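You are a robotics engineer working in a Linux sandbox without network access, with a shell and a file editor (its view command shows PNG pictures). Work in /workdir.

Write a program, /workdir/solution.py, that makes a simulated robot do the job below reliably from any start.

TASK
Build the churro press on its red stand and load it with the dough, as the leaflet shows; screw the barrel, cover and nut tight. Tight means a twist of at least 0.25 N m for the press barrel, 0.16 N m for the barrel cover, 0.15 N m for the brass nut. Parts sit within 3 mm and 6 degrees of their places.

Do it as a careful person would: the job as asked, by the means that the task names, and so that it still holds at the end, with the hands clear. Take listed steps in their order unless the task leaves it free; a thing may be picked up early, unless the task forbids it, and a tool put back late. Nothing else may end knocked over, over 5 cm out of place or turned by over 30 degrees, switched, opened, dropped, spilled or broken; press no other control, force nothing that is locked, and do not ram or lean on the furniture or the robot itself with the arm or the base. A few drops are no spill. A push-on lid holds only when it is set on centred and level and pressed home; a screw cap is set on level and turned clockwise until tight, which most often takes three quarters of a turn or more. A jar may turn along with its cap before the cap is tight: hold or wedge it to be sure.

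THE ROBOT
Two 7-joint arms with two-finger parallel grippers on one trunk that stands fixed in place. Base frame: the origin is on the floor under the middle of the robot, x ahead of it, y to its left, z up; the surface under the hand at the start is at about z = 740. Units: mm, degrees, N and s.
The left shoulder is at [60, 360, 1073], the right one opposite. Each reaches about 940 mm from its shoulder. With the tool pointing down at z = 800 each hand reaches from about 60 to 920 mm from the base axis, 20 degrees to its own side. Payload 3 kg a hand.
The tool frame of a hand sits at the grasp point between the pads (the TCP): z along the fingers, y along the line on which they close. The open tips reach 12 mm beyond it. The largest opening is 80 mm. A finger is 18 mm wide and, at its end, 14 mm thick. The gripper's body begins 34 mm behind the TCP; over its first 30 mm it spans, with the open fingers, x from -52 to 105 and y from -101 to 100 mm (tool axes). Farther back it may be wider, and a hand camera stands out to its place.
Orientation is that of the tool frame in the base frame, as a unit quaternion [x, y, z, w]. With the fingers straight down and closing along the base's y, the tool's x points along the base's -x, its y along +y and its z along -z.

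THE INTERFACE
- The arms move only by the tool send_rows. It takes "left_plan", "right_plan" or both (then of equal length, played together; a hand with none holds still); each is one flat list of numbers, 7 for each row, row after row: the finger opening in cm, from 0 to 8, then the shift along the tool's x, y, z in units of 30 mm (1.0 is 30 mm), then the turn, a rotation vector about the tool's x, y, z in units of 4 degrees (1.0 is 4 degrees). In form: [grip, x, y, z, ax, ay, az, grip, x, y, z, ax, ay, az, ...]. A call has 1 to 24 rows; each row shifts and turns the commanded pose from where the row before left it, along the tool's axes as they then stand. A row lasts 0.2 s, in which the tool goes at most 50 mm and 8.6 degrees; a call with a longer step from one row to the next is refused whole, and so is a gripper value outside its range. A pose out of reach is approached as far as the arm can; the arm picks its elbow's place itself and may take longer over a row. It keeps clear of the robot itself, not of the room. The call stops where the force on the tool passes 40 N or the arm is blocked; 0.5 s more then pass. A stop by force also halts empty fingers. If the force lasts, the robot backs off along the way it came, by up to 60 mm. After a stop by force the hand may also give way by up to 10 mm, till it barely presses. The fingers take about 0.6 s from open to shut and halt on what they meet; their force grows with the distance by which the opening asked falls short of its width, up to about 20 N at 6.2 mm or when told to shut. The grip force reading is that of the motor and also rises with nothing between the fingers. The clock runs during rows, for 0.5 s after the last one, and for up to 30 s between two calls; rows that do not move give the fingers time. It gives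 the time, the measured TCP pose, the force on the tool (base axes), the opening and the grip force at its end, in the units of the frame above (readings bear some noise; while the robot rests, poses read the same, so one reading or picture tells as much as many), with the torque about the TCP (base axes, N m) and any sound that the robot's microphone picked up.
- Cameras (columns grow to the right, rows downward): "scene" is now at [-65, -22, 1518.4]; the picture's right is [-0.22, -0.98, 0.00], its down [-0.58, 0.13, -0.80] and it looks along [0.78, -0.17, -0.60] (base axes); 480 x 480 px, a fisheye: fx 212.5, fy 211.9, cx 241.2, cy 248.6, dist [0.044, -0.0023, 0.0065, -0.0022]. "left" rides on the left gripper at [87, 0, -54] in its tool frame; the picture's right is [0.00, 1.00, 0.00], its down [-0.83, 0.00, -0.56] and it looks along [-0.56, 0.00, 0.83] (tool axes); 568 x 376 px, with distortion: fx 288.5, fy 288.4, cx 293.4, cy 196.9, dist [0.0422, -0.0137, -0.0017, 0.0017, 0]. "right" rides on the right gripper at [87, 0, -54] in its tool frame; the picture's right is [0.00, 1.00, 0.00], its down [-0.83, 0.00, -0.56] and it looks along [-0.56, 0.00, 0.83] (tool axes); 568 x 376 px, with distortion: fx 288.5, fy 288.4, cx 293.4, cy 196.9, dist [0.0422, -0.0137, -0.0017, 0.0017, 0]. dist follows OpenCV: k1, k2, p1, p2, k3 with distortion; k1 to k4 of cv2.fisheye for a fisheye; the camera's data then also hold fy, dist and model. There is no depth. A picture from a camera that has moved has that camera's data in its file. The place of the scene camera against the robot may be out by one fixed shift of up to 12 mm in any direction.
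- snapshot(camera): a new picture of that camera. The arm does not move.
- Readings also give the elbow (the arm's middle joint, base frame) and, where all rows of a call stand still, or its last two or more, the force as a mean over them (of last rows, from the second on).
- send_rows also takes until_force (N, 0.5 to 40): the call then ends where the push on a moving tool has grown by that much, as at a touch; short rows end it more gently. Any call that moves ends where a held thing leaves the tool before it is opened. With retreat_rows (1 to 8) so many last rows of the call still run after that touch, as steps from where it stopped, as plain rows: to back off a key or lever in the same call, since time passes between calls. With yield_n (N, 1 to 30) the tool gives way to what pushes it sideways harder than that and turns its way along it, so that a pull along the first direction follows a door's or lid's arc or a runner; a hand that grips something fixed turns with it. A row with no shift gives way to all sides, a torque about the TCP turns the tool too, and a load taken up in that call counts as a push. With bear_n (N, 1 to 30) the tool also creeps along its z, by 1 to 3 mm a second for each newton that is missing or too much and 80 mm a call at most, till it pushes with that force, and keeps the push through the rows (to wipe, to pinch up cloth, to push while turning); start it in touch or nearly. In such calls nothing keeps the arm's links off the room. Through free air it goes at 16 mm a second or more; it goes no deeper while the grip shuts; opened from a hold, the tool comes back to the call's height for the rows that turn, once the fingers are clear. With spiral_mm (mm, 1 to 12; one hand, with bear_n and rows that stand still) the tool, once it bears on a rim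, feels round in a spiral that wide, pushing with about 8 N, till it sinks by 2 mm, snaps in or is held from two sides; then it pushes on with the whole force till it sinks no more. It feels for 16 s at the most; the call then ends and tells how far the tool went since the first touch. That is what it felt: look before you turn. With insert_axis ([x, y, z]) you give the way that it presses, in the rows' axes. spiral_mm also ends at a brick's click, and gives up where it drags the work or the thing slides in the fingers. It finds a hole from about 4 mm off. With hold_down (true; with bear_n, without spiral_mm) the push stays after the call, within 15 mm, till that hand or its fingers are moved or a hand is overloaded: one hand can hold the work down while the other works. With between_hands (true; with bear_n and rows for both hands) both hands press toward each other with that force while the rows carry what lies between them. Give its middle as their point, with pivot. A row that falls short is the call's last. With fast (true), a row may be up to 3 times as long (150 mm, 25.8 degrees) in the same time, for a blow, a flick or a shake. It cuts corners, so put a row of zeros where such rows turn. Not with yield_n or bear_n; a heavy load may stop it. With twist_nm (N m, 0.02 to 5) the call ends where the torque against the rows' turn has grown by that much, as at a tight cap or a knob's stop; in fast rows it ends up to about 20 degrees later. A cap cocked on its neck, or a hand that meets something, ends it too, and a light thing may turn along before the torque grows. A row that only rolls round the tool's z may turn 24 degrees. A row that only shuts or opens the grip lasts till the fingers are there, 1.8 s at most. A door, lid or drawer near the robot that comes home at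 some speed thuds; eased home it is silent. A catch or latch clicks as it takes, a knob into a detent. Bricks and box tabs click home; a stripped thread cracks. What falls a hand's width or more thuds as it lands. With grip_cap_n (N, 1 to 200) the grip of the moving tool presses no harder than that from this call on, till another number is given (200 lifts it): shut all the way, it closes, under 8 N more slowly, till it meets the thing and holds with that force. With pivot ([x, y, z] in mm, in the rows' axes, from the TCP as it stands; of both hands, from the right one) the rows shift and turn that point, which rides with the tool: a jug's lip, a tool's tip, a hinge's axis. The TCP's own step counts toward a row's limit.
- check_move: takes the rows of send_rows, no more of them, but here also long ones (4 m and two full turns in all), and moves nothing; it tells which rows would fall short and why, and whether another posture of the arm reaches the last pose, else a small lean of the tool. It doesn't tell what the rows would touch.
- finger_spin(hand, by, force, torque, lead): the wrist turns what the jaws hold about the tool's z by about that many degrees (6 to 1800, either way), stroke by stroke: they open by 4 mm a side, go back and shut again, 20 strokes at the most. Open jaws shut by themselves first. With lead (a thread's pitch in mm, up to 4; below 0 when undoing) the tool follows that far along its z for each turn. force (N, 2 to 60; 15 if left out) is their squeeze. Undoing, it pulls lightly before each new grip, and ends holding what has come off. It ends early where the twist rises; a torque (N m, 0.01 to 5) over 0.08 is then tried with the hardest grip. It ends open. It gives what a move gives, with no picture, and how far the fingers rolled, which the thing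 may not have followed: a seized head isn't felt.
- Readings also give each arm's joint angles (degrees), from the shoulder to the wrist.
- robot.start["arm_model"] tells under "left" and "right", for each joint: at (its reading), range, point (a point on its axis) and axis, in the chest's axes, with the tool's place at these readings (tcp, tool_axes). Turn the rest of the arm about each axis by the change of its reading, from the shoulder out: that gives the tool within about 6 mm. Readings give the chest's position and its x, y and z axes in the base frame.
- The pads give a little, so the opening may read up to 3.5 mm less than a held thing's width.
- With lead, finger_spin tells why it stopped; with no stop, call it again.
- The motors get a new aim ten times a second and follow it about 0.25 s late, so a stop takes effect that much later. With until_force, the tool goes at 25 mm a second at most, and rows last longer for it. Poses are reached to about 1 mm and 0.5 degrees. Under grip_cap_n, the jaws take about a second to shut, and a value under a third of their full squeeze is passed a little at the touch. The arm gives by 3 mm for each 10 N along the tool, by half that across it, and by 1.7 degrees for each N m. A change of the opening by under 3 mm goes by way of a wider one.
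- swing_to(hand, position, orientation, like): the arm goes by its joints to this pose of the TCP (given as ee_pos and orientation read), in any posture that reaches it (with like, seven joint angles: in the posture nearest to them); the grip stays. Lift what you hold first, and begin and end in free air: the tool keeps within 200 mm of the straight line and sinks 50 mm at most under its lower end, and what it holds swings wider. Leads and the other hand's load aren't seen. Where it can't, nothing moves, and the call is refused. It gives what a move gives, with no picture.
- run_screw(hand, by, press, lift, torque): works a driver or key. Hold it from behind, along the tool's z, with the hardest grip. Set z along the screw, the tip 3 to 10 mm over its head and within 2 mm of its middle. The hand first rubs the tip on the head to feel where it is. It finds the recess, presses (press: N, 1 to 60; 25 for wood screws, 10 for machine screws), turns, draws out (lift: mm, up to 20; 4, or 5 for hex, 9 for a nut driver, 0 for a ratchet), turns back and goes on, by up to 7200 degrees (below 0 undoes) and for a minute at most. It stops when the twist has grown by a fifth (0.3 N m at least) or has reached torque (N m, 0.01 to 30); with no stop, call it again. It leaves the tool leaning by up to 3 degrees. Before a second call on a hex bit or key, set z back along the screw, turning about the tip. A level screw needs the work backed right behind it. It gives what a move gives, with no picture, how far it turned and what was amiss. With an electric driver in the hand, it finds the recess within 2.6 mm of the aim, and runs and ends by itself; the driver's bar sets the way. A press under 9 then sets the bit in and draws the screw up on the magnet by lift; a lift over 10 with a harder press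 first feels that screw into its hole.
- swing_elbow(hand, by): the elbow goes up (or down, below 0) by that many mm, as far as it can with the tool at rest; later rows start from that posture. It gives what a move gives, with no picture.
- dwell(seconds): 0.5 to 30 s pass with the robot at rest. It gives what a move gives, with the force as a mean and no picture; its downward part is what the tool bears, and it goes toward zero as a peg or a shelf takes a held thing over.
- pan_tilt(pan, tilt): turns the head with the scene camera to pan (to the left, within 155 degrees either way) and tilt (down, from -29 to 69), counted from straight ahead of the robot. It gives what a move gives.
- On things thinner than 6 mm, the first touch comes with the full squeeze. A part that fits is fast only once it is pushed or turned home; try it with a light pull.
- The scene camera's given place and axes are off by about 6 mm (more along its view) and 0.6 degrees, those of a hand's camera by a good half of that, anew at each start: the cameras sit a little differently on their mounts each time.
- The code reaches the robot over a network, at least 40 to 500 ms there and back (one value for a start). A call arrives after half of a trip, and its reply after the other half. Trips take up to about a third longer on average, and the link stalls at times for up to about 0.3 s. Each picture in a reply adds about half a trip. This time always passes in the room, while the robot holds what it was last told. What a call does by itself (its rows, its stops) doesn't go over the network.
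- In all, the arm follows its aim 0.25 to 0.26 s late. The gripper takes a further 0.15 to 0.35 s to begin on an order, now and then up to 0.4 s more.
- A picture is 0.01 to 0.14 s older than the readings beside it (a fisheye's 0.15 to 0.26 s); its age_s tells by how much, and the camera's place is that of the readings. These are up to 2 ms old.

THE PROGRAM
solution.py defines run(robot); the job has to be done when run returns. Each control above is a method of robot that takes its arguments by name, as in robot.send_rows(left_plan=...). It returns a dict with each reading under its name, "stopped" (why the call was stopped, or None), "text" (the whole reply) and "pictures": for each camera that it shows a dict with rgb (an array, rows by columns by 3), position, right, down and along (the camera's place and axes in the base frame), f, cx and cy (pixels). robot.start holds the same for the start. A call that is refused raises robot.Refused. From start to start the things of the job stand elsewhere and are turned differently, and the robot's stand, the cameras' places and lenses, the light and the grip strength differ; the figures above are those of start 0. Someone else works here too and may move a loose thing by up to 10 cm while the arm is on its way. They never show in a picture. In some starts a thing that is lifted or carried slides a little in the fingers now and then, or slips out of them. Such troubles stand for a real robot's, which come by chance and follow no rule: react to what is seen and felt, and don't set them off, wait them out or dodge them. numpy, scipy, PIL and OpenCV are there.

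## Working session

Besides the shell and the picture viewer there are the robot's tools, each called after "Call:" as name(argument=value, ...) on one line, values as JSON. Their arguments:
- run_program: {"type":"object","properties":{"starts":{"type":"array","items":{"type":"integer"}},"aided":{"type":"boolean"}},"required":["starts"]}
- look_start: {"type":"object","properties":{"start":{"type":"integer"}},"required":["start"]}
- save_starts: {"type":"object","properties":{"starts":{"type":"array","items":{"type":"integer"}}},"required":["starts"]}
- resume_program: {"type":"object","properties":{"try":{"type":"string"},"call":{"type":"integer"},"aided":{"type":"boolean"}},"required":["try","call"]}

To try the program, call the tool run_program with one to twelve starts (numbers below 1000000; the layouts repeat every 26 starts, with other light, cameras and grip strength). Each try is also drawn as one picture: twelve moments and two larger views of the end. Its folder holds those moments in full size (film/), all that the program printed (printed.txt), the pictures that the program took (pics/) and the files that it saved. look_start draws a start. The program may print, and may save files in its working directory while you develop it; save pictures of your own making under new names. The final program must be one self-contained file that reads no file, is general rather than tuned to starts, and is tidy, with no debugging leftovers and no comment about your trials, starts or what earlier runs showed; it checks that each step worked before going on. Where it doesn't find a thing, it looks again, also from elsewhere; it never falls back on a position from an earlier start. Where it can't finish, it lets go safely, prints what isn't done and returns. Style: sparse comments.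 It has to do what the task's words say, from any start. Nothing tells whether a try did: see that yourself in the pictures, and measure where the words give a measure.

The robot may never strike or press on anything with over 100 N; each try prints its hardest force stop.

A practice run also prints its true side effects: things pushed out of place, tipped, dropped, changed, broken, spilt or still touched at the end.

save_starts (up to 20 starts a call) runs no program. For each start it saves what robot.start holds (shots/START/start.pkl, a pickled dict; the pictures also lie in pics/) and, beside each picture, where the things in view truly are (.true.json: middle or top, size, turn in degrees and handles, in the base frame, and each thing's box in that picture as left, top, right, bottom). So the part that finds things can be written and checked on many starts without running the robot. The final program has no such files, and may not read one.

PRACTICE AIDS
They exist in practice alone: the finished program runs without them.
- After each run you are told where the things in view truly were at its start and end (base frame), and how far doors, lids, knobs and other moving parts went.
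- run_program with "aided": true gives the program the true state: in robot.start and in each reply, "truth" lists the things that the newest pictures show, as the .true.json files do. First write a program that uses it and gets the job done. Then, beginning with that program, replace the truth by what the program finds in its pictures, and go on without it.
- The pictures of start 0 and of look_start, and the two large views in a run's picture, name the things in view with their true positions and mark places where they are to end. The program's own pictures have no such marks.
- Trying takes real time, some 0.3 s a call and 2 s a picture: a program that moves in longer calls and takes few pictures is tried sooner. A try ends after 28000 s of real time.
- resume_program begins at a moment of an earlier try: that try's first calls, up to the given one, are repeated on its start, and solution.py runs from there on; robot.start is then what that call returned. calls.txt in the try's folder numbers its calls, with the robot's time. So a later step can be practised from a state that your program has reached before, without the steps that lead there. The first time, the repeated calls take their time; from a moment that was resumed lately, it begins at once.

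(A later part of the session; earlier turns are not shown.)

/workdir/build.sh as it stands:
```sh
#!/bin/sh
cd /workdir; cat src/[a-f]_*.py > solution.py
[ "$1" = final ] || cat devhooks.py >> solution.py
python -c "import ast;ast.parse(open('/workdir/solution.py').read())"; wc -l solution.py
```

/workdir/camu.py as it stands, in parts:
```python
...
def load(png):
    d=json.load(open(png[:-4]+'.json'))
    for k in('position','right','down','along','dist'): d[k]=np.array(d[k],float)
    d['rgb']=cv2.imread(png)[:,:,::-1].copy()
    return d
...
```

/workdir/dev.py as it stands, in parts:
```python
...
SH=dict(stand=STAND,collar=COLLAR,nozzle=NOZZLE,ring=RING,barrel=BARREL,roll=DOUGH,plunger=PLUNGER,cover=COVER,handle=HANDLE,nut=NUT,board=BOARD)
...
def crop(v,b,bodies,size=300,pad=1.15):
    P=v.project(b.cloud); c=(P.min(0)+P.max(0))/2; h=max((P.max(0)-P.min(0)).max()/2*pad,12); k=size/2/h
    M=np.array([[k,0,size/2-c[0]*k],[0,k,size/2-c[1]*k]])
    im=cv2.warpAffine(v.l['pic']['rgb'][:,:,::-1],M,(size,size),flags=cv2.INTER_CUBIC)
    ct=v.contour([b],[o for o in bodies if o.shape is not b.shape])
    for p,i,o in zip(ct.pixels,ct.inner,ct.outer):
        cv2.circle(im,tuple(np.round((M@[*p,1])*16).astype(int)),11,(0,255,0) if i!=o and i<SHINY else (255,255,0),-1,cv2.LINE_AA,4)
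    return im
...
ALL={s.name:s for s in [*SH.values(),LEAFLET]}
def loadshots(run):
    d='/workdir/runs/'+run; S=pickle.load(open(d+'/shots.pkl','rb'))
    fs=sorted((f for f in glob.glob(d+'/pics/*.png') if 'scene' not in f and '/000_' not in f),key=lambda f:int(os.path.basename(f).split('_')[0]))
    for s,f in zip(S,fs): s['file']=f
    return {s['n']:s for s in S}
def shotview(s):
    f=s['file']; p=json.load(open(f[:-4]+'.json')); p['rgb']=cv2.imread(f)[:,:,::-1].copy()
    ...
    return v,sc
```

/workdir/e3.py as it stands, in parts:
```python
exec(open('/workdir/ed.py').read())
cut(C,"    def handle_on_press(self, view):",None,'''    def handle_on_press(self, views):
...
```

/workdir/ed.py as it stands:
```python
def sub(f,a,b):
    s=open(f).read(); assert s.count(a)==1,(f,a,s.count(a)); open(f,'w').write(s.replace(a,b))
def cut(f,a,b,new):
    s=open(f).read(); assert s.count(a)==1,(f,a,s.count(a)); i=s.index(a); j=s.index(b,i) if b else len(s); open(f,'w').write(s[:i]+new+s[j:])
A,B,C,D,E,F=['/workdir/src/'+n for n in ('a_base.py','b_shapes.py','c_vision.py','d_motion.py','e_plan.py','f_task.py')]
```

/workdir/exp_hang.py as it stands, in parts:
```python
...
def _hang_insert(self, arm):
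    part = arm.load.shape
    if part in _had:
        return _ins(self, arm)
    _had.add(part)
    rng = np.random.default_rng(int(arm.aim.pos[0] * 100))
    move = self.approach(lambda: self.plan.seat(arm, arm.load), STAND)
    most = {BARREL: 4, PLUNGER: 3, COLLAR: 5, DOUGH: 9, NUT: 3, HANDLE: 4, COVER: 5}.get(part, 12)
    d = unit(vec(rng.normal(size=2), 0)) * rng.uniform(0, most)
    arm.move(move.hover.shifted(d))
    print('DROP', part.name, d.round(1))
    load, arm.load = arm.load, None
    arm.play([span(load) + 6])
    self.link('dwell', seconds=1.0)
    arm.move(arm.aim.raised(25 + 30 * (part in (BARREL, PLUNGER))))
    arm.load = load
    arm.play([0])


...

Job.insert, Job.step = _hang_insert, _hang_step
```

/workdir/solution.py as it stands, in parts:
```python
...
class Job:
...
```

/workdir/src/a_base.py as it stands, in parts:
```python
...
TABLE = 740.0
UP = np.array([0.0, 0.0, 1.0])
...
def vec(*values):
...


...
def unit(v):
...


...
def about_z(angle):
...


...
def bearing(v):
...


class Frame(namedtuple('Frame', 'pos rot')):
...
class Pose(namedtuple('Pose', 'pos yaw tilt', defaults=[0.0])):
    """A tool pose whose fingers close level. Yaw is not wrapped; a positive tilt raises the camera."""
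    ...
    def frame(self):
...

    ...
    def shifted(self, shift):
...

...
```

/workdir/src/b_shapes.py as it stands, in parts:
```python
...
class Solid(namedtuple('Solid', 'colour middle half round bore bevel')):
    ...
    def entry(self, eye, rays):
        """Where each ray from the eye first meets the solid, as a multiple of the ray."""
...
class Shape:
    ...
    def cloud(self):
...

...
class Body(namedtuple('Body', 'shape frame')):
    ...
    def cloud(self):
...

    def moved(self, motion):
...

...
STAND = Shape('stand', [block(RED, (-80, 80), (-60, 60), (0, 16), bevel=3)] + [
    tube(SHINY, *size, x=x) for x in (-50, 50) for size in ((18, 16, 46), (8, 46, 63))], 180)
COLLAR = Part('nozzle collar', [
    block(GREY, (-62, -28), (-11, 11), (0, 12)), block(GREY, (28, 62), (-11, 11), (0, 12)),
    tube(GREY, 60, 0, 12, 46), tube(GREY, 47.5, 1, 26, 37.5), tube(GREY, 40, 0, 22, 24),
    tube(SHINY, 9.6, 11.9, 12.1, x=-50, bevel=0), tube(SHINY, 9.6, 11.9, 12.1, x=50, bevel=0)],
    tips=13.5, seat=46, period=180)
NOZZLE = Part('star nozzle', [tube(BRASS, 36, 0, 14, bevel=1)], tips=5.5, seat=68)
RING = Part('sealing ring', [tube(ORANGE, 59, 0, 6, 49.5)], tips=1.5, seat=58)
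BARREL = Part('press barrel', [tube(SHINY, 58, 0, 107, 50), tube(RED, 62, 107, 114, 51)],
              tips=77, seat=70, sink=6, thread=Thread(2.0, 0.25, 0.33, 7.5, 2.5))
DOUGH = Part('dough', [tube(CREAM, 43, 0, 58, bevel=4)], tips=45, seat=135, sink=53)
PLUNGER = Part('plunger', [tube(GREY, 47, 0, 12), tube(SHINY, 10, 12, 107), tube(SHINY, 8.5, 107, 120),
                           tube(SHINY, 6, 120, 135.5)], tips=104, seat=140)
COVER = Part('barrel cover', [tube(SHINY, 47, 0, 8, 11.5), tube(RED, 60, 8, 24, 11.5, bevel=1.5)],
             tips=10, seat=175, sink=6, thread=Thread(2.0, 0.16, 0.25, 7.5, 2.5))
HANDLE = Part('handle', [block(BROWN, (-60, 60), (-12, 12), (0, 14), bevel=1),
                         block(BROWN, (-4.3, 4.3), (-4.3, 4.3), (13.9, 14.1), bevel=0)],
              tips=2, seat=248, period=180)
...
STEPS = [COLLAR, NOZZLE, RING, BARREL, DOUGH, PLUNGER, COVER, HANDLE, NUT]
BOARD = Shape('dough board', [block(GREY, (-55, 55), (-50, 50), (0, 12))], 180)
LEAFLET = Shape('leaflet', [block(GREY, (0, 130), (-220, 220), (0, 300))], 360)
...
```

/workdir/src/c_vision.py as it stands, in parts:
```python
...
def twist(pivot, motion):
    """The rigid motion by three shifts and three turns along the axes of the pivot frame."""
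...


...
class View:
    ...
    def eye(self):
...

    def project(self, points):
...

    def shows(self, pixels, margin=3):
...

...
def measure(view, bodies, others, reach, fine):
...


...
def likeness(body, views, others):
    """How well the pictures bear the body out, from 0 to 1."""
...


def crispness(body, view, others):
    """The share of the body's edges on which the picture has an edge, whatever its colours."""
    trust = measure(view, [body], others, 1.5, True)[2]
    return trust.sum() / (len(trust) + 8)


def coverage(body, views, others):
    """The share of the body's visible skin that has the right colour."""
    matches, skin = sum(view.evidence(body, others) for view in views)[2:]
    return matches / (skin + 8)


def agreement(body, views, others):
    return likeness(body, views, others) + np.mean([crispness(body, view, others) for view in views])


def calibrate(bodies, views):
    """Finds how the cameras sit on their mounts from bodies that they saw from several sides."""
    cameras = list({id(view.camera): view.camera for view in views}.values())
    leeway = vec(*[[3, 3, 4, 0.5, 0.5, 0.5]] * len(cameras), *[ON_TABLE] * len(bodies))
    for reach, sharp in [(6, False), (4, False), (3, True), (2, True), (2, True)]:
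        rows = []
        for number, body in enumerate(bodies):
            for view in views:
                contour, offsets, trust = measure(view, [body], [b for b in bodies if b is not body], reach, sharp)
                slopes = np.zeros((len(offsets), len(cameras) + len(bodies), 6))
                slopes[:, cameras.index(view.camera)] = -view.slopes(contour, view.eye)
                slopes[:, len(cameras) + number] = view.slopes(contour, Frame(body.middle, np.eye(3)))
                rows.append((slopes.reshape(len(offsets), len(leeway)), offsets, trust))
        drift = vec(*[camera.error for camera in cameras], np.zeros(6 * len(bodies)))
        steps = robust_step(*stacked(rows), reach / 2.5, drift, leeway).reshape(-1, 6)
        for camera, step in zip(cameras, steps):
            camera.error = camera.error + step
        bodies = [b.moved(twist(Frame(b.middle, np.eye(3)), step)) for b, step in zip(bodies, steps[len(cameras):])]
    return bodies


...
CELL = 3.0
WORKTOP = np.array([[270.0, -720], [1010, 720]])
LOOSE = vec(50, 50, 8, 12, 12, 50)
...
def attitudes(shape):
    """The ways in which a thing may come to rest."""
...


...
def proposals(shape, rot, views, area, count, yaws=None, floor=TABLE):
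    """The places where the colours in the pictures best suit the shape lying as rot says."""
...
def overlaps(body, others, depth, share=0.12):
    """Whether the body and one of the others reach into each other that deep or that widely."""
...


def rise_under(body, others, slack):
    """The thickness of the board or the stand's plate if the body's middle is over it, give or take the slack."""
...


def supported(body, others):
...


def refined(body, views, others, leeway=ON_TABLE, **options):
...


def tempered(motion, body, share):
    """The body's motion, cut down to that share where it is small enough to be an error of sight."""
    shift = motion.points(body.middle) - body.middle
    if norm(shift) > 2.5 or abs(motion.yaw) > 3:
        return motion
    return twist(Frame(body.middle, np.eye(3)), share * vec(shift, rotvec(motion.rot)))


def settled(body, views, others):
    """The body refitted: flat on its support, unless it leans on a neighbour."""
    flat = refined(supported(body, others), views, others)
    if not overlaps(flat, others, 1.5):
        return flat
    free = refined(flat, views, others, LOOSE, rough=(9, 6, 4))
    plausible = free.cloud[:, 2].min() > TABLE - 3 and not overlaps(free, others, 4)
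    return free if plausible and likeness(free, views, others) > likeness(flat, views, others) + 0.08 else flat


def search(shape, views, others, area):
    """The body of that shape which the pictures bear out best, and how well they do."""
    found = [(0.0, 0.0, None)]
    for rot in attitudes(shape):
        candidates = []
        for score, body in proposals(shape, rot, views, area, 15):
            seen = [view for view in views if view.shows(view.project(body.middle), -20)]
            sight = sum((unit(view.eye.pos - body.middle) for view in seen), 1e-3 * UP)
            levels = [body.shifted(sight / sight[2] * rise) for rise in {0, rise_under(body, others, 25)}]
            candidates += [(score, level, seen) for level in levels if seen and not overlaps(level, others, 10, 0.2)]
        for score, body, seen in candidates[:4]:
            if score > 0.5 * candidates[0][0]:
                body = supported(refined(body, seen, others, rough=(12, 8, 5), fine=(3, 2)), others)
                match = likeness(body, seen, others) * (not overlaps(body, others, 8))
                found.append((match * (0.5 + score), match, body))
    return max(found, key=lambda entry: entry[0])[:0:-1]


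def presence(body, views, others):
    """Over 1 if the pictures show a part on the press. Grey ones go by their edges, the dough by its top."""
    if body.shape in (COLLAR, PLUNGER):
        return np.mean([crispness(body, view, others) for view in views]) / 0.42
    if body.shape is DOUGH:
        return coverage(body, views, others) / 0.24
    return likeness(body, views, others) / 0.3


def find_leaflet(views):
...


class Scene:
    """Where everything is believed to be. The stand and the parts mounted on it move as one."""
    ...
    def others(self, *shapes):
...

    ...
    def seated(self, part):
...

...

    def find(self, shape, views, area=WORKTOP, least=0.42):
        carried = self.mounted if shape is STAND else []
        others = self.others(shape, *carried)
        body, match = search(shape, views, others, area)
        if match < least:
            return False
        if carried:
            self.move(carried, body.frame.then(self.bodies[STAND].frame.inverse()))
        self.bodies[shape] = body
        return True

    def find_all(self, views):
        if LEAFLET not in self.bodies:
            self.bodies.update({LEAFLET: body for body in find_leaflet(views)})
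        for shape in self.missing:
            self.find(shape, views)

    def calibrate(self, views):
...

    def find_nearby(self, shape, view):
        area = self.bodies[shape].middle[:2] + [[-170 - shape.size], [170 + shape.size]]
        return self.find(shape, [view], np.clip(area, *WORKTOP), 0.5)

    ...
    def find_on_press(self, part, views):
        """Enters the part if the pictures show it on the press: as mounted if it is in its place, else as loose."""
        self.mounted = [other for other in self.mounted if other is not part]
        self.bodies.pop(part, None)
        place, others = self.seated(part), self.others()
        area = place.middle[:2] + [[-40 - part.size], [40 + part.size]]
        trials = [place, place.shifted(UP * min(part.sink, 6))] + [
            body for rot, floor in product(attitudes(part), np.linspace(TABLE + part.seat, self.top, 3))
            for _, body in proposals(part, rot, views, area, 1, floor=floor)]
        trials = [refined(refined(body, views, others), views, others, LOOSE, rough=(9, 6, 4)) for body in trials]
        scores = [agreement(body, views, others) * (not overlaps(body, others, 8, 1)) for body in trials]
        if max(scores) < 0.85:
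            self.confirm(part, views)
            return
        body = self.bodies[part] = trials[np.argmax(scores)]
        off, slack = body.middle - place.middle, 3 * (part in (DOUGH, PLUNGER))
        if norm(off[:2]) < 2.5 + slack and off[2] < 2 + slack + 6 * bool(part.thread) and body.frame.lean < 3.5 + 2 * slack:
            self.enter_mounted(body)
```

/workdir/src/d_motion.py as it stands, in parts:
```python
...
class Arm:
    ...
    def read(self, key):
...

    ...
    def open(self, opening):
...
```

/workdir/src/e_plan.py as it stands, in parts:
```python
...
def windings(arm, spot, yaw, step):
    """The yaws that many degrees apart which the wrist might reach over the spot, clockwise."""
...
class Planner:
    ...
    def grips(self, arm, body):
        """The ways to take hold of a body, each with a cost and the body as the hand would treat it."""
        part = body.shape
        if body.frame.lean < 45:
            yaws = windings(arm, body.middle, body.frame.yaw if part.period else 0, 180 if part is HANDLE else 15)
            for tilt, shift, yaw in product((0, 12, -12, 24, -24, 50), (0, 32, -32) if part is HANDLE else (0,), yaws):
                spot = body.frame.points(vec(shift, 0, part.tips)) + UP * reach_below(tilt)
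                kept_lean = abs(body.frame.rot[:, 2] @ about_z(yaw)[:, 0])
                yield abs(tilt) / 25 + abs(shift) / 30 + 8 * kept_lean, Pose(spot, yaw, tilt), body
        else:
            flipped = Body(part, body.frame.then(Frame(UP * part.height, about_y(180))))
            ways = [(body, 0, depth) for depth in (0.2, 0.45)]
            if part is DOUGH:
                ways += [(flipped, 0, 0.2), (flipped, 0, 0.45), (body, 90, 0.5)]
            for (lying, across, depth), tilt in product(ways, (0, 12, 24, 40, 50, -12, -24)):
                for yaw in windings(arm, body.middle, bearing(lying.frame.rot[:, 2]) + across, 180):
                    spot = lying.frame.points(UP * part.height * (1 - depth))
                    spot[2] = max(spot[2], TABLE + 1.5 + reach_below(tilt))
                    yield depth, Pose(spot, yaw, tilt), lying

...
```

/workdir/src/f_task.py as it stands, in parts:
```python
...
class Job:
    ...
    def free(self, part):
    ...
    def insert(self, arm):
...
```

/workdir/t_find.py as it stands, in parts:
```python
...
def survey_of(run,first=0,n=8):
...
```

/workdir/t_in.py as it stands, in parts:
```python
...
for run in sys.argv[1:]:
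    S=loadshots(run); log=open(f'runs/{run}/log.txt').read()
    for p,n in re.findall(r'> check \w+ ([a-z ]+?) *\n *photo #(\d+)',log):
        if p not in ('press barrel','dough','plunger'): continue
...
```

```bash
tail -n +2 /tmp/bash_jobs.1000/2ce88128f744/stdout; tail -3 /tmp/bash_jobs.1000/2ce88128f744/stderr
```

```text
stand 44 / 44 none: []
  good med L0.73 C0.91 19_27 r0 s0.78 L0.66 C0.87 | 28_7e r0 s0.65 L0.73 C0.80 | 19_36 r0 s0.82 L0.70 C0.84 | 20_44 r0 s0.82 L0.73 C0.82
  bad  28_9 r0 s0.23 L0.11 C0.17 d93 | 24_15 r0 s0.22 L0.10 C0.17 d97 | 20_41 r0 s0.16 L0.07 C0.17 d218 | 20_51 r0 s0.17 L0.07 C0.17 d240
board 44 / 44 none: []
  good med L0.86 C0.86 24_24 r0 s0.65 L0.46 C0.45 | 20_46 r0 s0.65 L0.43 C0.49 | 24_20 r0 s0.66 L0.43 C0.52 | 28_7e r0 s0.71 L0.44 C0.80
  bad  28_9e r0 s0.34 L0.46 C0.59 d499 | 28_0e r0 s0.26 L0.48 C0.51 d587 | 24_12 r0 s0.34 L0.41 C0.57 d509 | 28_13e r0 s0.26 L0.49 C0.46 d591
barrel 42 / 44 none: ['019_start28', '028_start7e']
  good med L0.87 C0.88 20_45 r0 s0.56 L0.70 C0.76 | 19_30 r0 s0.59 L0.77 C0.76 | 19_32 r0 s0.64 L0.83 C0.76 | 20_49 r0 s0.69 L0.80 C0.81
  bad  28_7e r0 s0.60 L0.79 C0.67 d578 | 19_28 r1 s0.53 L0.39 C0.31 d350 | 19_28 r0 s0.21 L0.36 C0.23 d80 | 19_26 r1 s0.42 L0.43 C0.16 d685
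collar 43 / 44 none: ['028_start7e']
  good med L0.63 C0.81 19_33 r0 s0.70 L0.45 C0.80 | 19_30 r0 s0.70 L0.49 C0.76 | 19_28 r0 s0.67 L0.47 C0.79 | 20_49 r0 s0.66 L0.48 C0.78
  bad  28_7e r0 s0.51 L0.20 C0.55 d383 | 19_29 r0 s0.50 L0.30 C0.15 d217 | 19_35 r0 s0.50 L0.31 C0.13 d253 | 29_11 r0 s0.52 L0.32 C0.12 d281
cover 43 / 44 none: ['028_start7e']
  good med L0.84 C0.89 28_17e r0 s0.78 L0.74 C0.78 | 20_44 r0 s0.67 L0.76 C0.78 | 28_17 r0 s0.78 L0.79 C0.82 | 28_13 r0 s0.78 L0.77 C0.84
  bad  24_15 r0 s0.49 L0.43 C0.26 d203 | 28_3 r0 s0.49 L0.35 C0.28 d326 | 28_7 r0 s0.47 L0.41 C0.21 d318 | 19_26 r0 s0.48 L0.34 C0.28 d275
handle 42 / 44 none: ['028_start7e', '028_start9e']
  good med L0.86 C0.96 28_3e r0 s0.66 L0.79 C0.87 | 20_38 r0 s0.70 L0.75 C0.96 | 28_13e r0 s0.68 L0.79 C0.94 | 20_45 r0 s0.69 L0.78 C0.95
  bad  28_9e r0 s0.72 L0.84 C0.88 d8 | 28_7e r0 s0.58 L0.83 C0.87 d320 | 28_7e r0 s0.28 L0.66 C0.70 d638 | 24_15 r0 s0.38 L0.56 C0.45 d417
plunger 42 / 44 none: ['028_start17e', '028_start7e']
  good med L0.58 C0.86 19_30 r0 s0.84 L0.45 C0.81 | 19_28 r0 s0.81 L0.63 C0.70 | 20_38 r0 s0.85 L0.44 C0.90 | 19_31 r0 s0.83 L0.48 C0.86
  bad  28_7e r0 s0.70 L0.53 C0.71 d912 | 28_17e r1 s0.68 L0.47 C0.57 d15 | 19_36 r1 s0.58 L0.78 C0.24 d76 | 19_36 r1 s0.59 L0.69 C0.26 d75
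ring 43 / 44 none: ['028_start7e']
  good med L0.97 C0.91 19_30 r0 s0.71 L0.83 C0.83 | 20_41 r0 s0.64 L0.80 C0.87 | 24_15 r0 s0.60 L0.80 C0.86 | 24_24 r0 s0.70 L0.96 C0.78
  bad  28_7e r0 s0.71 L0.81 C0.90 d36 | 24_2 r0 s0.15 L0.05 C0.93 d698 | 28_3 r0 s0.19 L0.04 C0.93 d547 | 28_7 r0 s0.19 L0.05 C0.90 d533
roll 40 / 44 none: ['020_start42', '028_start0e', '028_start17e', '028_start7e']
  good med L0.79 C0.71 19_28 r0 s0.51 L0.47 C0.66 | 24_15 r0 s0.60 L0.74 C0.54 | 19_35 r0 s0.40 L0.57 C0.72 | 19_31 r0 s0.65 L0.63 C0.66
  bad  20_38 r0 s0.29 L0.62 C0.47 d11 | 24_2 r1 s0.49 L0.51 C0.43 d706 | 29_5 r1 s0.55 L0.51 C0.39 d10 | 20_41 r1 s0.58 L0.53 C0.36 d17
nozzle 43 / 44 none: ['028_start3e']
  good med L0.84 C0.92 28_9e r0 s0.29 L0.42 C0.63 | 20_49 r0 s0.75 L0.82 C0.80 | 28_13e r0 s0.57 L0.79 C0.89 | 19_28 r0 s0.62 L0.84 C0.87
  bad  28_3e r0 s0.67 L0.66 C0.79 d9 | 29_11 r0 s0.55 L0.33 C0.53 d525 | 20_41 r0 s0.62 L0.34 C0.49 d692 | 19_35 r0 s0.52 L0.34 C0.46 d351
nut 43 / 44 none: ['028_start7e']
  good med L0.85 C0.91 19_30 r0 s0.42 L0.72 C0.77 | 28_13 r0 s0.65 L0.76 C0.79 | 19_35 r0 s0.50 L0.81 C0.82 | 20_51 r0 s0.62 L0.77 C0.88
  bad  28_3e r0 s0.65 L0.71 C0.34 d138 | 28_7e r0 s0.27 L0.34 C0.16 d819 | 24_5 r0 s0.08 L0.03 C0.38 d290 | 29_16 r0 s0.12 L0.09 C0.30 d512
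```

```bash
cd /workdir && export OMP_NUM_THREADS=1 OPENBLAS_NUM_THREADS=1 && cat > t_find4.py <<'EOF'
import pickle,sys,numpy as np
np.set_printoptions(precision=1,suppress=True,linewidth=200)
for a in sys.argv[1:]:
    run,k=a.split(':')
    for n,kk,cs in pickle.load(open(f'/tmp/c_{run}.pkl','rb')):
        if kk==k:
            print(a)
            for c in cs: print('  r%d #%d s%.2f L%.2f C%.2f n%d'%(c['rot'],c['rank'],c['score'],c['L'],c['C'],c['n']),c['d'],c['body'][0],c['ev'],c['tilt'])
EOF
python t_find4.py 019_start28:barrel 020_start42:roll 028_start0e:roll 028_start17e:roll 029_start16:roll 020_start38:roll; cat > /tmp/x.py <<'EOF'
import sys; sys.path.insert(0,'/workdir')
from t_find import *
ims=[]
for run,k,first in (('019_start28','barrel',0),('020_start42','roll',0),('028_start0','roll',-8),('028_start17','roll',-8)):
    V,T=survey_of(run,first); row=[]
    for v in V:
        p=v.project(np.array(T[k]['centre'],float)); 
        if not v.shows(p,-10): continue
        M=np.array([[1.6,0,90-p[0]*1.6],[0,1.6,90-p[1]*1.6]]); row.append(cv2.warpAffine(v.l['pic']['rgb'][:,:,::-1],M,(180,180)))
    row+=[row[0]*0]*(8-len(row)); ims.append(np.hstack(row)); print(T[k])
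cv2.imwrite('/workdir/view.png',np.vstack(ims))
EOF
python /tmp/x.py
```

```text
019_start28:barrel
  r0 #0 s0.23 L0.04 C0.10 n5 [-305.4  -81.7    0. ] [ 442.6 -270.7  740. ] [ 18.1 250.   41.  104. ] 0
  r0 #1 s0.23 L0.05 C0.15 n5 [-313.6  -86.8    0. ] [ 434.4 -275.8  740. ] [ 21.8 241.   28.1  94. ] 0
  r0 #2 s0.21 L0.36 C0.23 n4 [75.1 27.1  0. ] [ 823.1 -161.9  740. ] [29.7 53.  13.9 22. ] 0
  r0 #3 s0.20 L0.03 C0.13 n4 [-298.1  108.8    0. ] [449.9 -80.2 740. ] [ 13.6 241.   34.6  99. ] 0
  r1 #0 s0.53 L0.39 C0.31 n1 [ -23.5 -348.5  -26. ] [ 773.8 -566.   771. ] [ 54.7 112.   32.8  42. ] 0
  r1 #1 s0.53 L0.22 C0.29 n2 [ -32.5 -296.3  -26. ] [ 765.2 -457.4  771. ] [ 38.1 131.   31.5  46. ] 0
  r1 #2 s0.51 L0.03 C0.05 n5 [-303.5  -14.3  -10. ] [ 387.6 -207.5  787. ] [  5. 186.  95.  95.] 0
  r1 #3 s0.49 L0.09 C0.06 n5 [-293.9   31.2  -10. ] [ 397.6 -165.1  787. ] [ 19.1 189.   81.   97. ] 0
020_start42:roll
  r0 #0 s0.43 L0.23 C0.03 n1 [-197.  533.    8.] [507. 699. 740.] [ 33.8 109.  257.9 403. ] 90
  r0 #1 s0.37 L0.31 C0.08 n1 [-152.1  537.5    8. ] [551.9 703.5 740. ] [ 47.1 117.  261.6 387. ] 90
  r0 #2 s0.28 L0.35 C0.27 n6 [-1.3  6.7  8. ] [702.7 172.7 740. ] [ 201.3  496.  1383.5 1817. ] 90
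  r0 #3 s0.28 L0.10 C0.09 n4 [141.1 488.5   8. ] [845.1 654.5 740. ] [  66.5  326.   306.7 1153. ] 90
  r1 #0 s0.48 L0.46 C0.24 n1 [-181.3  547.     0.5] [493.7 713.  761.5] [ 58.7 112.  355.7 403. ] 90
  r1 #1 s0.47 L0.17 C0.22 n6 [-13.4   3.8   0.5] [718.6 177.5 761.5] [ 132.6  575.  1086.2 1926. ] 90
  r1 #2 s0.31 L0.10 C0.09 n4 [155.2 527.1   0.5] [876.4 716.5 761.5] [ 34.8 231.  481.8 970. ] 90
  r1 #3 s0.28 L0.13 C0.07 n4 [119.2 511.1   0.5] [803.6 698.5 761.5] [ 60.  273.  331.2 851. ] 90
028_start0e:roll
  r0 #0 s0.49 L0.18 C0.10 n1 [-17.  378.3   0. ] [501.  660.3 740. ] [ 27.7  79.  135.3 403. ] 0
  r0 #1 s0.47 L0.35 C0.39 n3 [ 500.9 -805.7    0. ] [1018.9 -523.7  740. ] [ 69.4 162.  374.5 497. ] 0
  r0 #2 s0.47 L0.39 C0.44 n3 [ 460.9 -763.7    0. ] [ 978.9 -481.7  740. ] [ 87.9 174.  353.7 544. ] 0
  r0 #3 s0.44 L0.08 C0.09 n5 [ 391.9 -785.3    0. ] [ 909.9 -503.3  740. ] [ 30.5 150.   87.8 472. ] 0
  r1 #0 s0.44 L0.44 C0.10 n1 [ -0.  406.4  -7.5] [520.6 717.3 761.5] [ 67.6 119.  282.9 403. ] 0
  r1 #1 s0.40 L0.20 C0.37 n3 [292.1 405.6  -7.5] [781.5 692.3 761.5] [ 59.7 203.  405.9 810. ] 0
  r1 #2 s0.40 L0.25 C0.24 n6 [ 416.1 -780.6   -7.5] [ 933.4 -527.6  761.5] [ 40.7  98.  168.9 403. ] 0
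028_start17e:roll
  r0 #0 s0.51 L0.29 C0.34 n2 [ 399.5 -549.8    0. ] [1010.5 -526.8  740. ] [ 53.4 140.  276.  438. ] 0
  r0 #1 s0.46 L0.25 C0.16 n1 [-105.9  622.7    0. ] [505.1 645.7 740. ] [ 36.9  75.  127.  387. ] 0
  r0 #2 s0.46 L0.08 C0.10 n5 [ 298.7 -565.9    0. ] [ 909.7 -542.9  740. ] [ 29.6 147.   83.4 448. ] 0
  r0 #3 s0.43 L0.31 C0.33 n2 [ 400.  -605.2    0. ] [1011.  -582.2  740. ] [ 49.2 118.  260.1 403. ] 0
  r1 #0 s0.45 L0.32 C0.27 n7 [ 8.6 -1.1 -7.5] [591.2  27.8 761.5] [ 237.1  600.  1497.  2245. ] 0
  r1 #1 s0.41 L0.49 C0.24 n1 [-81.1 637.7  -7.5] [500.9 660.6 761.5] [ 77.7 117.  256.7 403. ] 0
  r1 #2 s0.39 L0.26 C0.20 n5 [ 322.8 -565.6   -7.5] [ 930.9 -571.5  761.5] [ 41.1  98.  129.2 288. ] 0
  r1 #3 s0.31 L0.16 C0.27 n3 [ 399.3 -559.2   -7.5] [1007.6 -565.   761.5] [ 29.8 123.  167.1 329. ] 0
029_start16:roll
  r0 #0 s0.50 L0.31 C0.37 n3 [ 279.2 -544.     8. ] [ 983.2 -378.   740. ] [ 92.5 237.  542.3 806. ] 90
  r0 #1 s0.48 L0.33 C0.39 n3 [ 317.6 -580.5    8. ] [1021.6 -414.5  740. ] [ 91. 237. 642. 806.] 90
  r0 #2 s0.47 L0.22 C0.39 n3 [ 274.7 -587.1    8. ] [ 978.7 -421.1  740. ] [ 67.2 237.  507.3 806. ] 90
  r0 #3 s0.44 L0.52 C0.32 n7 [-1.  8.  8.] [703. 174. 740.] [ 269.1  474.  1615.4 1838. ] 90
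  r1 #0 s0.60 L0.85 C0.75 n7 [-0.  -0.3  0.5] [697.9 194.  761.5] [ 448.9  500.  1769.1 1911. ] 90
  r1 #1 s0.41 L0.28 C0.24 n4 [ 229.2 -580.9    0.5] [ 933.3 -385.9  761.5] [ 82.7 222.  485.1 822. ] 90
  r1 #2 s0.41 L0.38 C0.43 n3 [ 270.6 -752.2    0.5] [ 975.6 -557.2  761.5] [ 36.6  78.  316.5 403. ] 90
  r1 #3 s0.40 L0.42 C0.38 n3 [ 300.7 -746.4    0.5] [ 975.7 -579.5  761.5] [ 63.5 127.  331.7 409. ] 90
020_start38:roll
  r0 #0 s0.36 L0.25 C0.20 n3 [  0.8 374.3   8. ] [886.8 720.3 740. ] [ 55.3 166.  377.  617. ] 90
  r0 #1 s0.32 L0.22 C0.00 n2 [112.  195.3   8. ] [998.  541.3 740. ] [ 42.1 158.  352.7 470. ] 90
  r0 #2 s0.29 L0.62 C0.47 n4 [-6.8 -3.4  8. ] [879.2 342.6 740. ] [ 234.   344.  1029.5 1182. ] 90
  r0 #3 s0.29 L0.19 C0.25 n3 [-43.5 369.7   8. ] [842.5 715.7 740. ] [ 48.9 180.  370.  694. ] 90
  r1 #0 s0.51 L0.86 C0.76 n4 [ 0.5 -1.3  0.5] [859.8 333.5 761.5] [ 309.4  343.  1113.8 1173. ] 90
  r1 #1 s0.33 L0.15 C0.00 n2 [ 95.  197.    0.5] [952.  543.  761.5] [ 28.  135.  263.1 428. ] 90
  r1 #2 s0.28 L0.04 C0.06 n4 [-11.9 323.5   0.5] [860.  644.2 761.5] [ 19.4 225.  264.2 961. ] 90
  r1 #3 s0.27 L0.07 C0.06 n4 [-50.4 328.9   0.5] [850.1 700.  761.5] [  34.9  267.   305.6 1072. ] 90
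{'name': 'press barrel', 'centre': [748.0, -189.0, 797.0], 'size': [62.0, 62.0, 114.0], 'yaw': 154.0, 'tilt': 0, 'foot_top_z': [740.0, 854.0]}
{'name': 'dough roll', 'centre': [704.0, 166.0, 761.0], 'size': [43.0, 43.0, 58.0], 'yaw': -169.0, 'tilt': 90, 'foot_top_z': [731.0, 791.0]}
{'name': 'dough roll', 'centre': [518.0, 282.0, 769.0], 'size': [43.0, 43.0, 58.0], 'yaw': 78.0, 'tilt': 0, 'foot_top_z': [740.0, 798.0]}
{'name': 'dough roll', 'centre': [611.0, 23.0, 769.0], 'size': [43.0, 43.0, 58.0], 'yaw': 83.0, 'tilt': 0, 'foot_top_z': [740.0, 798.0]}
```

View /workdir/view.png

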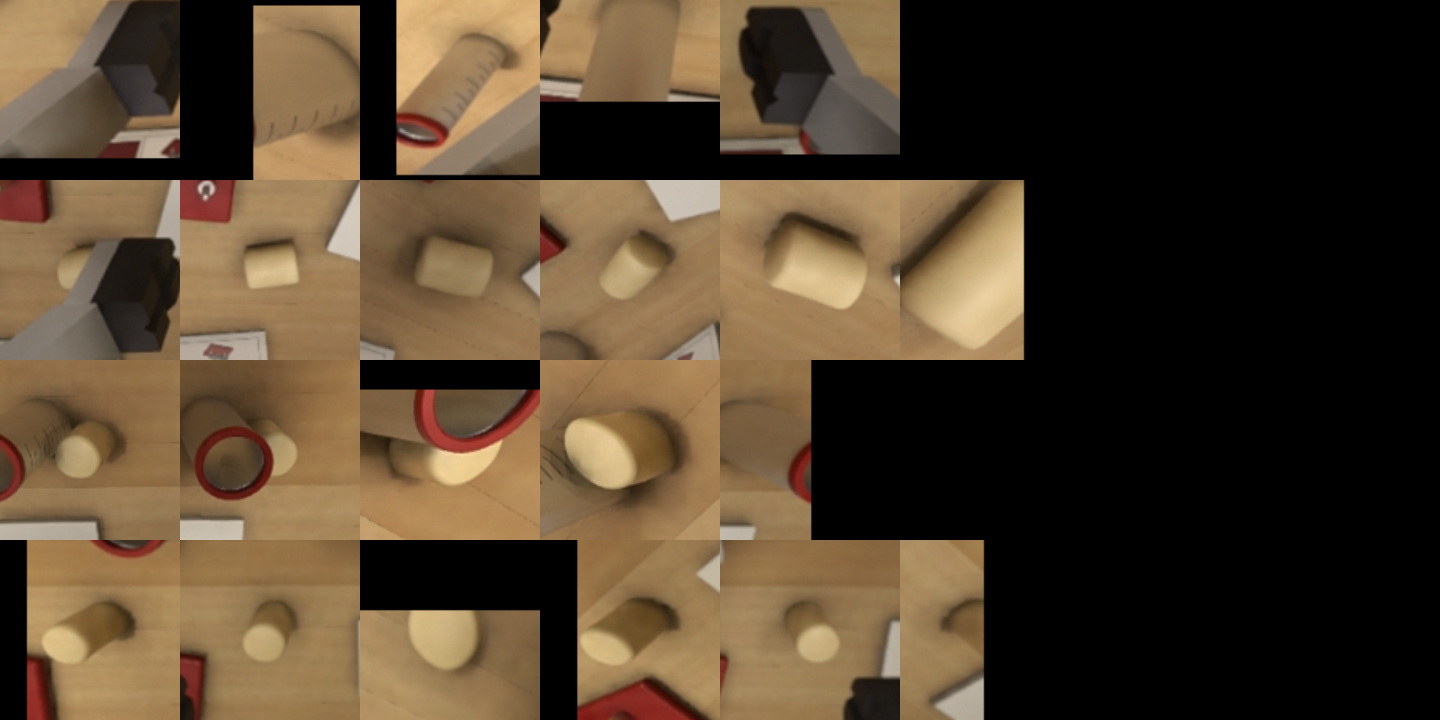

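```bash
cd /workdir && export OMP_NUM_THREADS=1 OPENBLAS_NUM_THREADS=1 && cat > e4.py <<'EOF'
exec(open('/workdir/ed.py').read())
cut(C,"def crispness(body,","def coverage",'''def crispness(body, views, others):
    """The share of the body's edges on which the pictures have an edge, whatever its colours."""
    trust = np.concatenate([measure(view, [body], others, 1.5, True)[2] for view in views])
    return trust.sum() / (len(trust) + 8)


''')
sub(C,"likeness(body, views, others) + np.mean([crispness(body, view, others) for view in views])","likeness(body, views, others) + crispness(body, views, others)")
sub(C,"np.mean([crispness(body, view, others) for view in views]) / 0.42","crispness(body, views, others) / 0.42")
sub(C,"WORKTOP = np.array([[270.0, -720], [1010, 720]])","WORKTOP = np.array([[270.0, -690], [970, 690]])")
cut(C,"def search(shape,","def presence",'''def candidates(shape, rots, views, others, area):
    """Places worth a closer look, the likeliest first, each with the views that show it."""
    found = []
    for rot in rots:
        for score, body in proposals(shape, rot, views, area, 15):
            seen = [view for view in views if view.shows(view.project(body.middle), -20)]
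            sight = sum((unit(view.eye.pos - body.middle) for view in seen), 1e-3 * UP)
            levels = [body.shifted(sight / sight[2] * rise) for rise in {0, rise_under(body, others, 25)}]
            found += [(score, level, seen) for level in levels if seen and not overlaps(level, others, 10, 0.2)]
    return [entry[1:] for entry in sorted(found, key=lambda entry: -entry[0])]


def search(shape, rots, views, others, area, tries):
    """How well the pictures bear out the best body of that shape, and that body."""
    best = 0.0, None
    for start, seen in candidates(shape, rots, views, others, area)[:tries * len(rots)]:
        for yaw in (0, 45, 90, 135) if shape is DOUGH and start.frame.lean > 45 else (0,):
            body = start.moved(twist(Frame(start.middle, np.eye(3)), vec(0, 0, 0, 0, 0, yaw)))
            body = supported(refined(body, seen, others, rough=(12, 8, 5), fine=(3, 2)), others)
            match = np.sqrt(likeness(body, seen, others) * crispness(body, seen, others)) * (not overlaps(body, others, 8))
            best = max(best, (match, body), key=lambda entry: entry[0])
            if best[0] > 0.72:
                return best
            if match < 0.12:
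                break
    return best


def rough_calibration(views):
    """A first calibration, from the standing things that stand out even while the views disagree."""
    bodies = []
    for shape in STAND, BARREL, COLLAR, COVER, HANDLE, RING, NOZZLE:
        match, body = search(shape, [np.eye(3)], views, bodies, WORKTOP, 2)
        bodies += [body] * (match > 0.25)
    if bodies:
        calibrate(bodies, views)


''')
cut(C,"    def find(self, shape","        if match < least:",'''    def find(self, shape, views, area=WORKTOP, least=0.52):
        carried = self.mounted if shape is STAND else []
        match, body = search(shape, attitudes(shape), views, self.others(shape, *carried), area, 6)
''')
sub(C,"""        if LEAFLET not in self.bodies:
            self.bodies.update({LEAFLET: body for body in find_leaflet(views)})
        for shape in self.missing:
            self.find(shape, views)
""","""        if STAND not in self.bodies:
            rough_calibration(views)
        if LEAFLET not in self.bodies:
            self.bodies.update({LEAFLET: body for body in find_leaflet(views)})
        for shape in self.missing:
            self.find(shape, views, least=0.4 if shape is BOARD else 0.52)
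""")
sub(C,"area=WORKTOP, least=0.52):","area=WORKTOP, least=0.55):")
sub(C,"np.clip(area, *WORKTOP), 0.5)","np.clip(area, *WORKTOP))")
sub(C,"bodies += [body] * (match > 0.25)","bodies += [body] if match > 0.25 else []")
sub(E,"""            yaws = windings(arm, body.middle, body.frame.yaw if part.period else 0, 180 if part is HANDLE else 15)
""","""            axis, steep = body.frame.rot[:, 2], body.frame.lean > 8
            first = bearing(axis) if steep and part is not HANDLE else body.frame.yaw * bool(part.period)
            yaws = windings(arm, body.middle, first, 180 if part is HANDLE else 15)
""")
sub(E,"""                kept_lean = abs(body.frame.rot[:, 2] @ about_z(yaw)[:, 0])
                yield abs(tilt) / 25 + abs(shift) / 30 + 8 * kept_lean, Pose(spot, yaw, tilt), body
""","""                askew = abs(axis @ about_z(yaw)[:, int(steep)])  # the pads can squeeze out a slight lean only
                yield abs(tilt) / 25 + abs(shift) / 30 + 12 * askew, Pose(spot, yaw, tilt), body
""")
EOF
python e4.py; R=$(ls runs | grep "^0\(19\|20\|24\|28\|29\)"); echo $R 028_start{0,3,9,13,17}e | tr ' ' '\n' | timeout 570 xargs -P2 -n3 python t_find.py | sort
```

```text
019_start26 0 33s
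019_start27 0 30s
019_start28 0 barrel MISSING t0 [748.0, -189.0, 797.0] 37s
019_start29 0 30s
019_start30 0 33s
019_start31 0 37s
019_start32 0 33s
019_start33 0 29s
019_start34 0 26s
019_start35 0 37s
019_start36 0 26s
019_start37 0 30s
020_start38 0 29s
020_start41 0 roll WRONG d[ 5.  0. -4.] lean 0/15 31s
020_start42 0 32s
020_start44 0 29s
020_start45 0 32s
020_start46 0 33s
020_start47 0 29s
020_start48 0 26s
020_start49 0 24s
020_start51 0 26s
024_start12 0 27s
024_start15 0 30s
024_start2 0 31s
024_start20 0 27s
024_start24 0 26s
024_start5 0 30s
028_start0 0 29s
028_start13 0 22s
028_start17 0 20s
028_start3 -8 nozzle WRONG d[ 1.  0. -9.] lean 0/40 28s
028_start3 0 26s
028_start7 0 28s
028_start9 0 22s
029_start11 0 27s
029_start16 0 26s
029_start5 0 31s
```

```bash
cd /workdir && export OMP_NUM_THREADS=1 OPENBLAS_NUM_THREADS=1 && cat > t_set.py <<'EOF'
from t_find import *
for run in sys.argv[1:]:
    first=-8 if run.endswith('e') else 0; run=run.rstrip('e')
    V,T=survey_of(run,first); sc=Scene(); sc.find_all(V)
    shapes=[s for s in sc.bodies if s is not LEAFLET]
    sc.bodies.update(zip(shapes, calibrate([sc.bodies[shape] for shape in shapes], V)))
    print(run,first,'missing',[s.name for s in sc.missing])
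    for k,sh in SH.items():
        if sh not in STEPS or sh not in sc.bodies or k not in T: continue
        o=sc.others(sh); flat=refined(supported(sc.bodies[sh],o),V,o); free=refined(flat,V,o,LOOSE,rough=(9,6,4)); free=refined(free,V,o,LOOSE,rough=(6,4))
        a,b=agreement(flat,V,o),agreement(free,V,o)
        if T[k]['tilt']%90>2 or b>a+0.04 or a<1.35: print('  ',k,'true tilt',T[k]['tilt'],'flat %.2f free %.2f lean %.1f'%(a,b,free.frame.lean),'d',(flat.middle-T[k]['centre']).round(1),(free.middle-T[k]['centre']).round(1),'ov',overlaps(flat,o,1.5),overlaps(free,o,4),'low %.1f'%(free.cloud[:,2].min()-TABLE))
EOF
echo 020_start41 024_start15 028_start{0,3,9,13,17}e 029_start6 024_start20 019_start30 | tr ' ' '\n' | timeout 570 xargs -P2 -n1 python t_set.py
```

```text
020_start41 0 missing []
   collar true tilt 0 flat 1.35 free 1.21 lean 19.2 d [ 1.1 -0.1  0. ] [ 1.  -1.6 -0.6] ov False False low -9.6
   roll true tilt 15 flat 1.34 free 1.62 lean 11.2 d [ 5.2  0.4 -4. ] [ 1.9 -0.6 -1.3] ov True False low -0.9
024_start15 0 missing []
   roll true tilt 15 flat 1.28 free 1.62 lean 11.6 d [ 4.3 -0.8 -4. ] [ 0.8 -1.5 -1. ] ov True False low -0.7
028_start0 -8 missing []
028_start3 -8 missing []
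   nozzle true tilt 40 flat 1.44 free 1.62 lean 36.1 d [ 1.3  0.3 -9. ] [ 0.6 -0.2  0.1] ov True False low -0.1
028_start9 -8 missing []
   roll true tilt 90 flat 1.44 free 1.63 lean 87.7 d [-0.2  0.1 -0.5] [  2.4   2.3 -10.9] ov False False low -11.5
   handle true tilt 8 flat 1.74 free 1.83 lean 9.3 d [-0.1 -0.3 -7.9] [-0.4 -0.5 -0.3] ov True False low -1.2
028_start13 -8 missing []
   roll true tilt 0 flat 1.50 free 1.57 lean 1.5 d [ 0.4  0.2 -0. ] [ 1.7  0.9 -2.7] ov False False low -3.3
028_start17 -8 missing ['plunger']
029_start6 0 missing []
024_start20 0 missing []
019_start30 0 missing []
   collar true tilt 0 flat 1.24 free 1.18 lean 10.3 d [-0.7  0.8  0. ] [1.1 0.7 1.4] ov False False low -3.8
   barrel true tilt 0 flat 1.43 free 1.50 lean 0.8 d [-1.   0.2  0. ] [-1.2  0.2  1.2] ov False False low 0.8
   plunger true tilt 0 flat 1.26 free 1.11 lean 16.0 d [-0.1  0.7 -0.2] [ -8.3 -13.9   5.1] ov False False low 1.6
   nut true tilt 0 flat 1.51 free 1.60 lean 8.4 d [ 1.3  2.2 -1. ] [ 1.7  2.7 -2.3] ov False False low -2.2
```

```bash
cd /workdir && export OMP_NUM_THREADS=1 OPENBLAS_NUM_THREADS=1 && cat > e5.py <<'EOF'
exec(open('/workdir/ed.py').read())
cut(C,"    free = refined(flat, views, others, LOOSE","def candidates",'''    free = freely_refined(flat, views, others)
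    plausible = free.cloud[:, 2].min() > TABLE - 3 and not overlaps(free, others, 4)
    return free if plausible and agreement(free, views, others) > agreement(flat, views, others) + 0.05 else flat


''')
sub(C,"def tempered(",'''def freely_refined(body, views, others):
    for rough in (9, 6, 4), (6, 4):
        body = refined(body, views, others, LOOSE, rough=rough)
    return body


def tempered(''')
sub(C,"refined(refined(body, views, others), views, others, LOOSE, rough=(9, 6, 4)) for","freely_refined(refined(body, views, others), views, others) for")
EOF
python e5.py; cat > /tmp/x.py <<'EOF'
import sys; sys.path.insert(0,'/workdir')
from t_find import *
V,T=survey_of('028_start17',-8); sc=Scene(); sc.find_all(V); sc.calibrate(V); print(T['plunger'],sc.missing)
o=sc.others(PLUNGER); m,b=search(PLUNGER,attitudes(PLUNGER),V,o,WORKTOP,6); print(m,b.middle,b.frame.lean)
f=freely_refined(b,V,o); print(f.middle,f.frame.lean,likeness(f,V,o),crispness(f,V,o))
ims=[crop(v,b,[b]+o,size=300) for v in V if v.shows(v.project(b.middle))][:5]
cv2.imwrite('/workdir/view.png',np.hstack(ims))
EOF
python /tmp/x.py
```

```text
{'name': 'press plunger', 'centre': [525.0, -143.0, 769.0], 'size': [47.0, 47.0, 136.0], 'yaw': 14.0, 'tilt': 85, 'foot_top_z': [731.0, 807.0]} [<dev.Part object at 0x7f8aa016f650>]
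0.5158874209358677 [ 527.85 -140.09  754.49] 98.999984960379
[ 527.49 -142.74  763.62] 89.71681648105684 0.4647320085623803 0.6464003392003855
```

View /workdir/view.png

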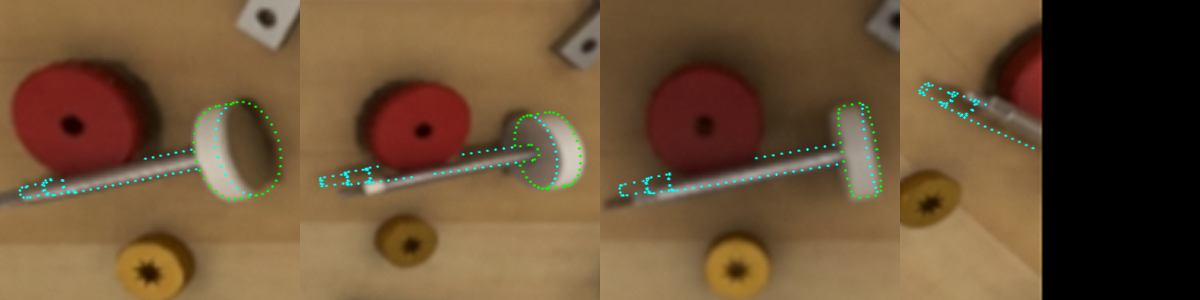

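```bash
cd /workdir && export OMP_NUM_THREADS=1 OPENBLAS_NUM_THREADS=1 && cat > e6.py <<'EOF'
exec(open('/workdir/ed.py').read())
sub(C,"""            match = np.sqrt(likeness(body, seen, others) * crispness(body, seen, others)) * (not overlaps(body, others, 8))
            best = max(best, (match, body), key=lambda entry: entry[0])
""","""            match = credence(body, seen, others)
            if match > 0.3 and len(seen) > 1 and shape in STEPS and overlaps(body, others, 1.5):
                body = settled(body, seen, others)
                match = credence(body, seen, others)
            best = max(best, (match * (not overlaps(body, others, 8)), body), key=lambda entry: entry[0])
""")
sub(C,"def calibrate(bodies, views):",'''def credence(body, views, others):
    """Stricter than agreement: both the colours and the edges have to suit."""
    return np.sqrt(likeness(body, views, others) * crispness(body, views, others))


def calibrate(bodies, views):''')
EOF
python e6.py; cat > t_perch.py <<'EOF'
from dev import *
import re
for run in sys.argv[1:]:
    S=loadshots(run); log=open(f'runs/{run}/log.txt').read(); k=0
    for m in re.finditer(r'(EXTRA|> inspect) ([a-z ]+?) *\n',log):
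        ns=[int(x) for x in re.findall(r'photo #(\d+)',log[m.end():])[:3]]; part=ALL[m[2]]
        k+=1
        if k>int(os.environ.get('N',99)): break
        V=[shotview(S[n])[0] for n in ns]; T={t['name'].split()[-1]:t for n in ns for t in S[n]['truth']}
        for p in [part]+([STEPS[STEPS.index(part)+1]] if m[1]=='EXTRA' else []):
            sc=shotview(S[ns[-1]])[1]; t0=time.time(); sc.find_on_press(p,V); b=sc.bodies.get(p); t=[t for kk,t in T.items() if SH.get(kk) is p]
            pl=sc.seated(p).middle
            print(run[4:],ns[0],m[1][-7:],p.name.split()[-1],'->','MOUNTED' if p in sc.mounted else b and '%s l%.1f A%.2f'%((b.middle-pl).round(1),b.frame.lean,agreement(b,V,sc.others(p))),'| true',t and ((t[0]['centre']-pl).round(1),t[0]['tilt']),'%.0fs'%(time.time()-t0))
EOF
(N=7 python t_perch.py 029_start5 029_start11 & python t_find.py 028_start17e 028_start3e 020_start41; wait)
```

```text
028_start17 -8 plunger WRONG d[  3.   3. -15.] lean 99/85 35s
028_start3 -8 40s
start5 65 inspect collar -> MOUNTED | true (array([ 0.7, -0.5,  0. ]), 0) 6s
start5 75 EXTRA collar -> MOUNTED | true (array([ 0.7, -0.6,  0. ]), 0) 6s
start5 75 EXTRA nozzle -> None | true (array([-346.3,  109.5,  -68. ]), 0) 2s
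start5 107 inspect nozzle -> [6.  0.8 2.5] l13.7 A1.50 | true (array([6.7, 0.5, 3. ]), 14) 3s
start5 141 EXTRA nozzle -> MOUNTED | true (array([ 0.2, -0.8,  0. ]), 0) 3s
start5 141 EXTRA ring -> None | true (array([-73.8, 468.2, -58. ]), 0) 2s
start5 168 inspect ring -> [3.6 1.8 8.9] l17.9 A1.72 | true (array([4.1, 2.4, 9. ]), 18) 5s
start5 184 inspect ring -> [5.6 3.3 9.4] l17.8 A1.70 | true (array([6.2, 3.5, 9. ]), 18) 5s
start5 201 inspect ring -> [5.8 3.7 9.6] l19.1 A1.70 | true (array([6.1, 4.4, 9. ]), 19) 4s
start11 78 inspect collar -> MOUNTED | true (array([0. , 0.5, 0. ]), 0) 7s
start11 89 EXTRA collar -> MOUNTED | true (array([0.1, 0.6, 0. ]), 0) 7s
start11 89 EXTRA nozzle -> None | true (array([-39.9, 202.5, -68. ]), 0) 2s
start11 114 inspect nozzle -> [ 5.1 -3.9  3.6] l17.6 A1.57 | true (array([ 5. , -3.5,  3. ]), 17) 3s
start11 144 EXTRA nozzle -> MOUNTED | true (array([1. , 0.6, 0. ]), 0) 3s
start11 144 EXTRA ring -> None | true (array([-371. ,  363.6,  -58. ]), 0) 2s
start11 171 inspect ring -> [4.3 0.6 9.6] l18.4 A1.85 | true (array([4.9, 1.6, 9. ]), 19) 5s
start11 189 inspect ring -> [ 6.9 -0.3 10.4] l15.9 A1.81 | true (array([ 7. ,  0.5, 10. ]), 16) 5s
start11 208 inspect ring -> [ 6.7 -0.7  9.6] l18.2 A1.79 | true (array([6.7, 0.5, 9. ]), 19) 5s
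020_start41 0 34s
```

```bash
cd /workdir && sed -i 's/COLLAR: 5,/COLLAR: 1.2,/' exp_hang.py && python - <<'EOF'
s=open('/workdir/exp_hang.py').read()
s=s.replace("Job.insert, Job.step = _hang_insert, _hang_step","Job.insert = _hang_insert")
open('/workdir/exp_hang.py','w').write(s)
EOF
./build.sh && cat exp_hang.py >> solution.py
```

```text
2054 solution.py
```

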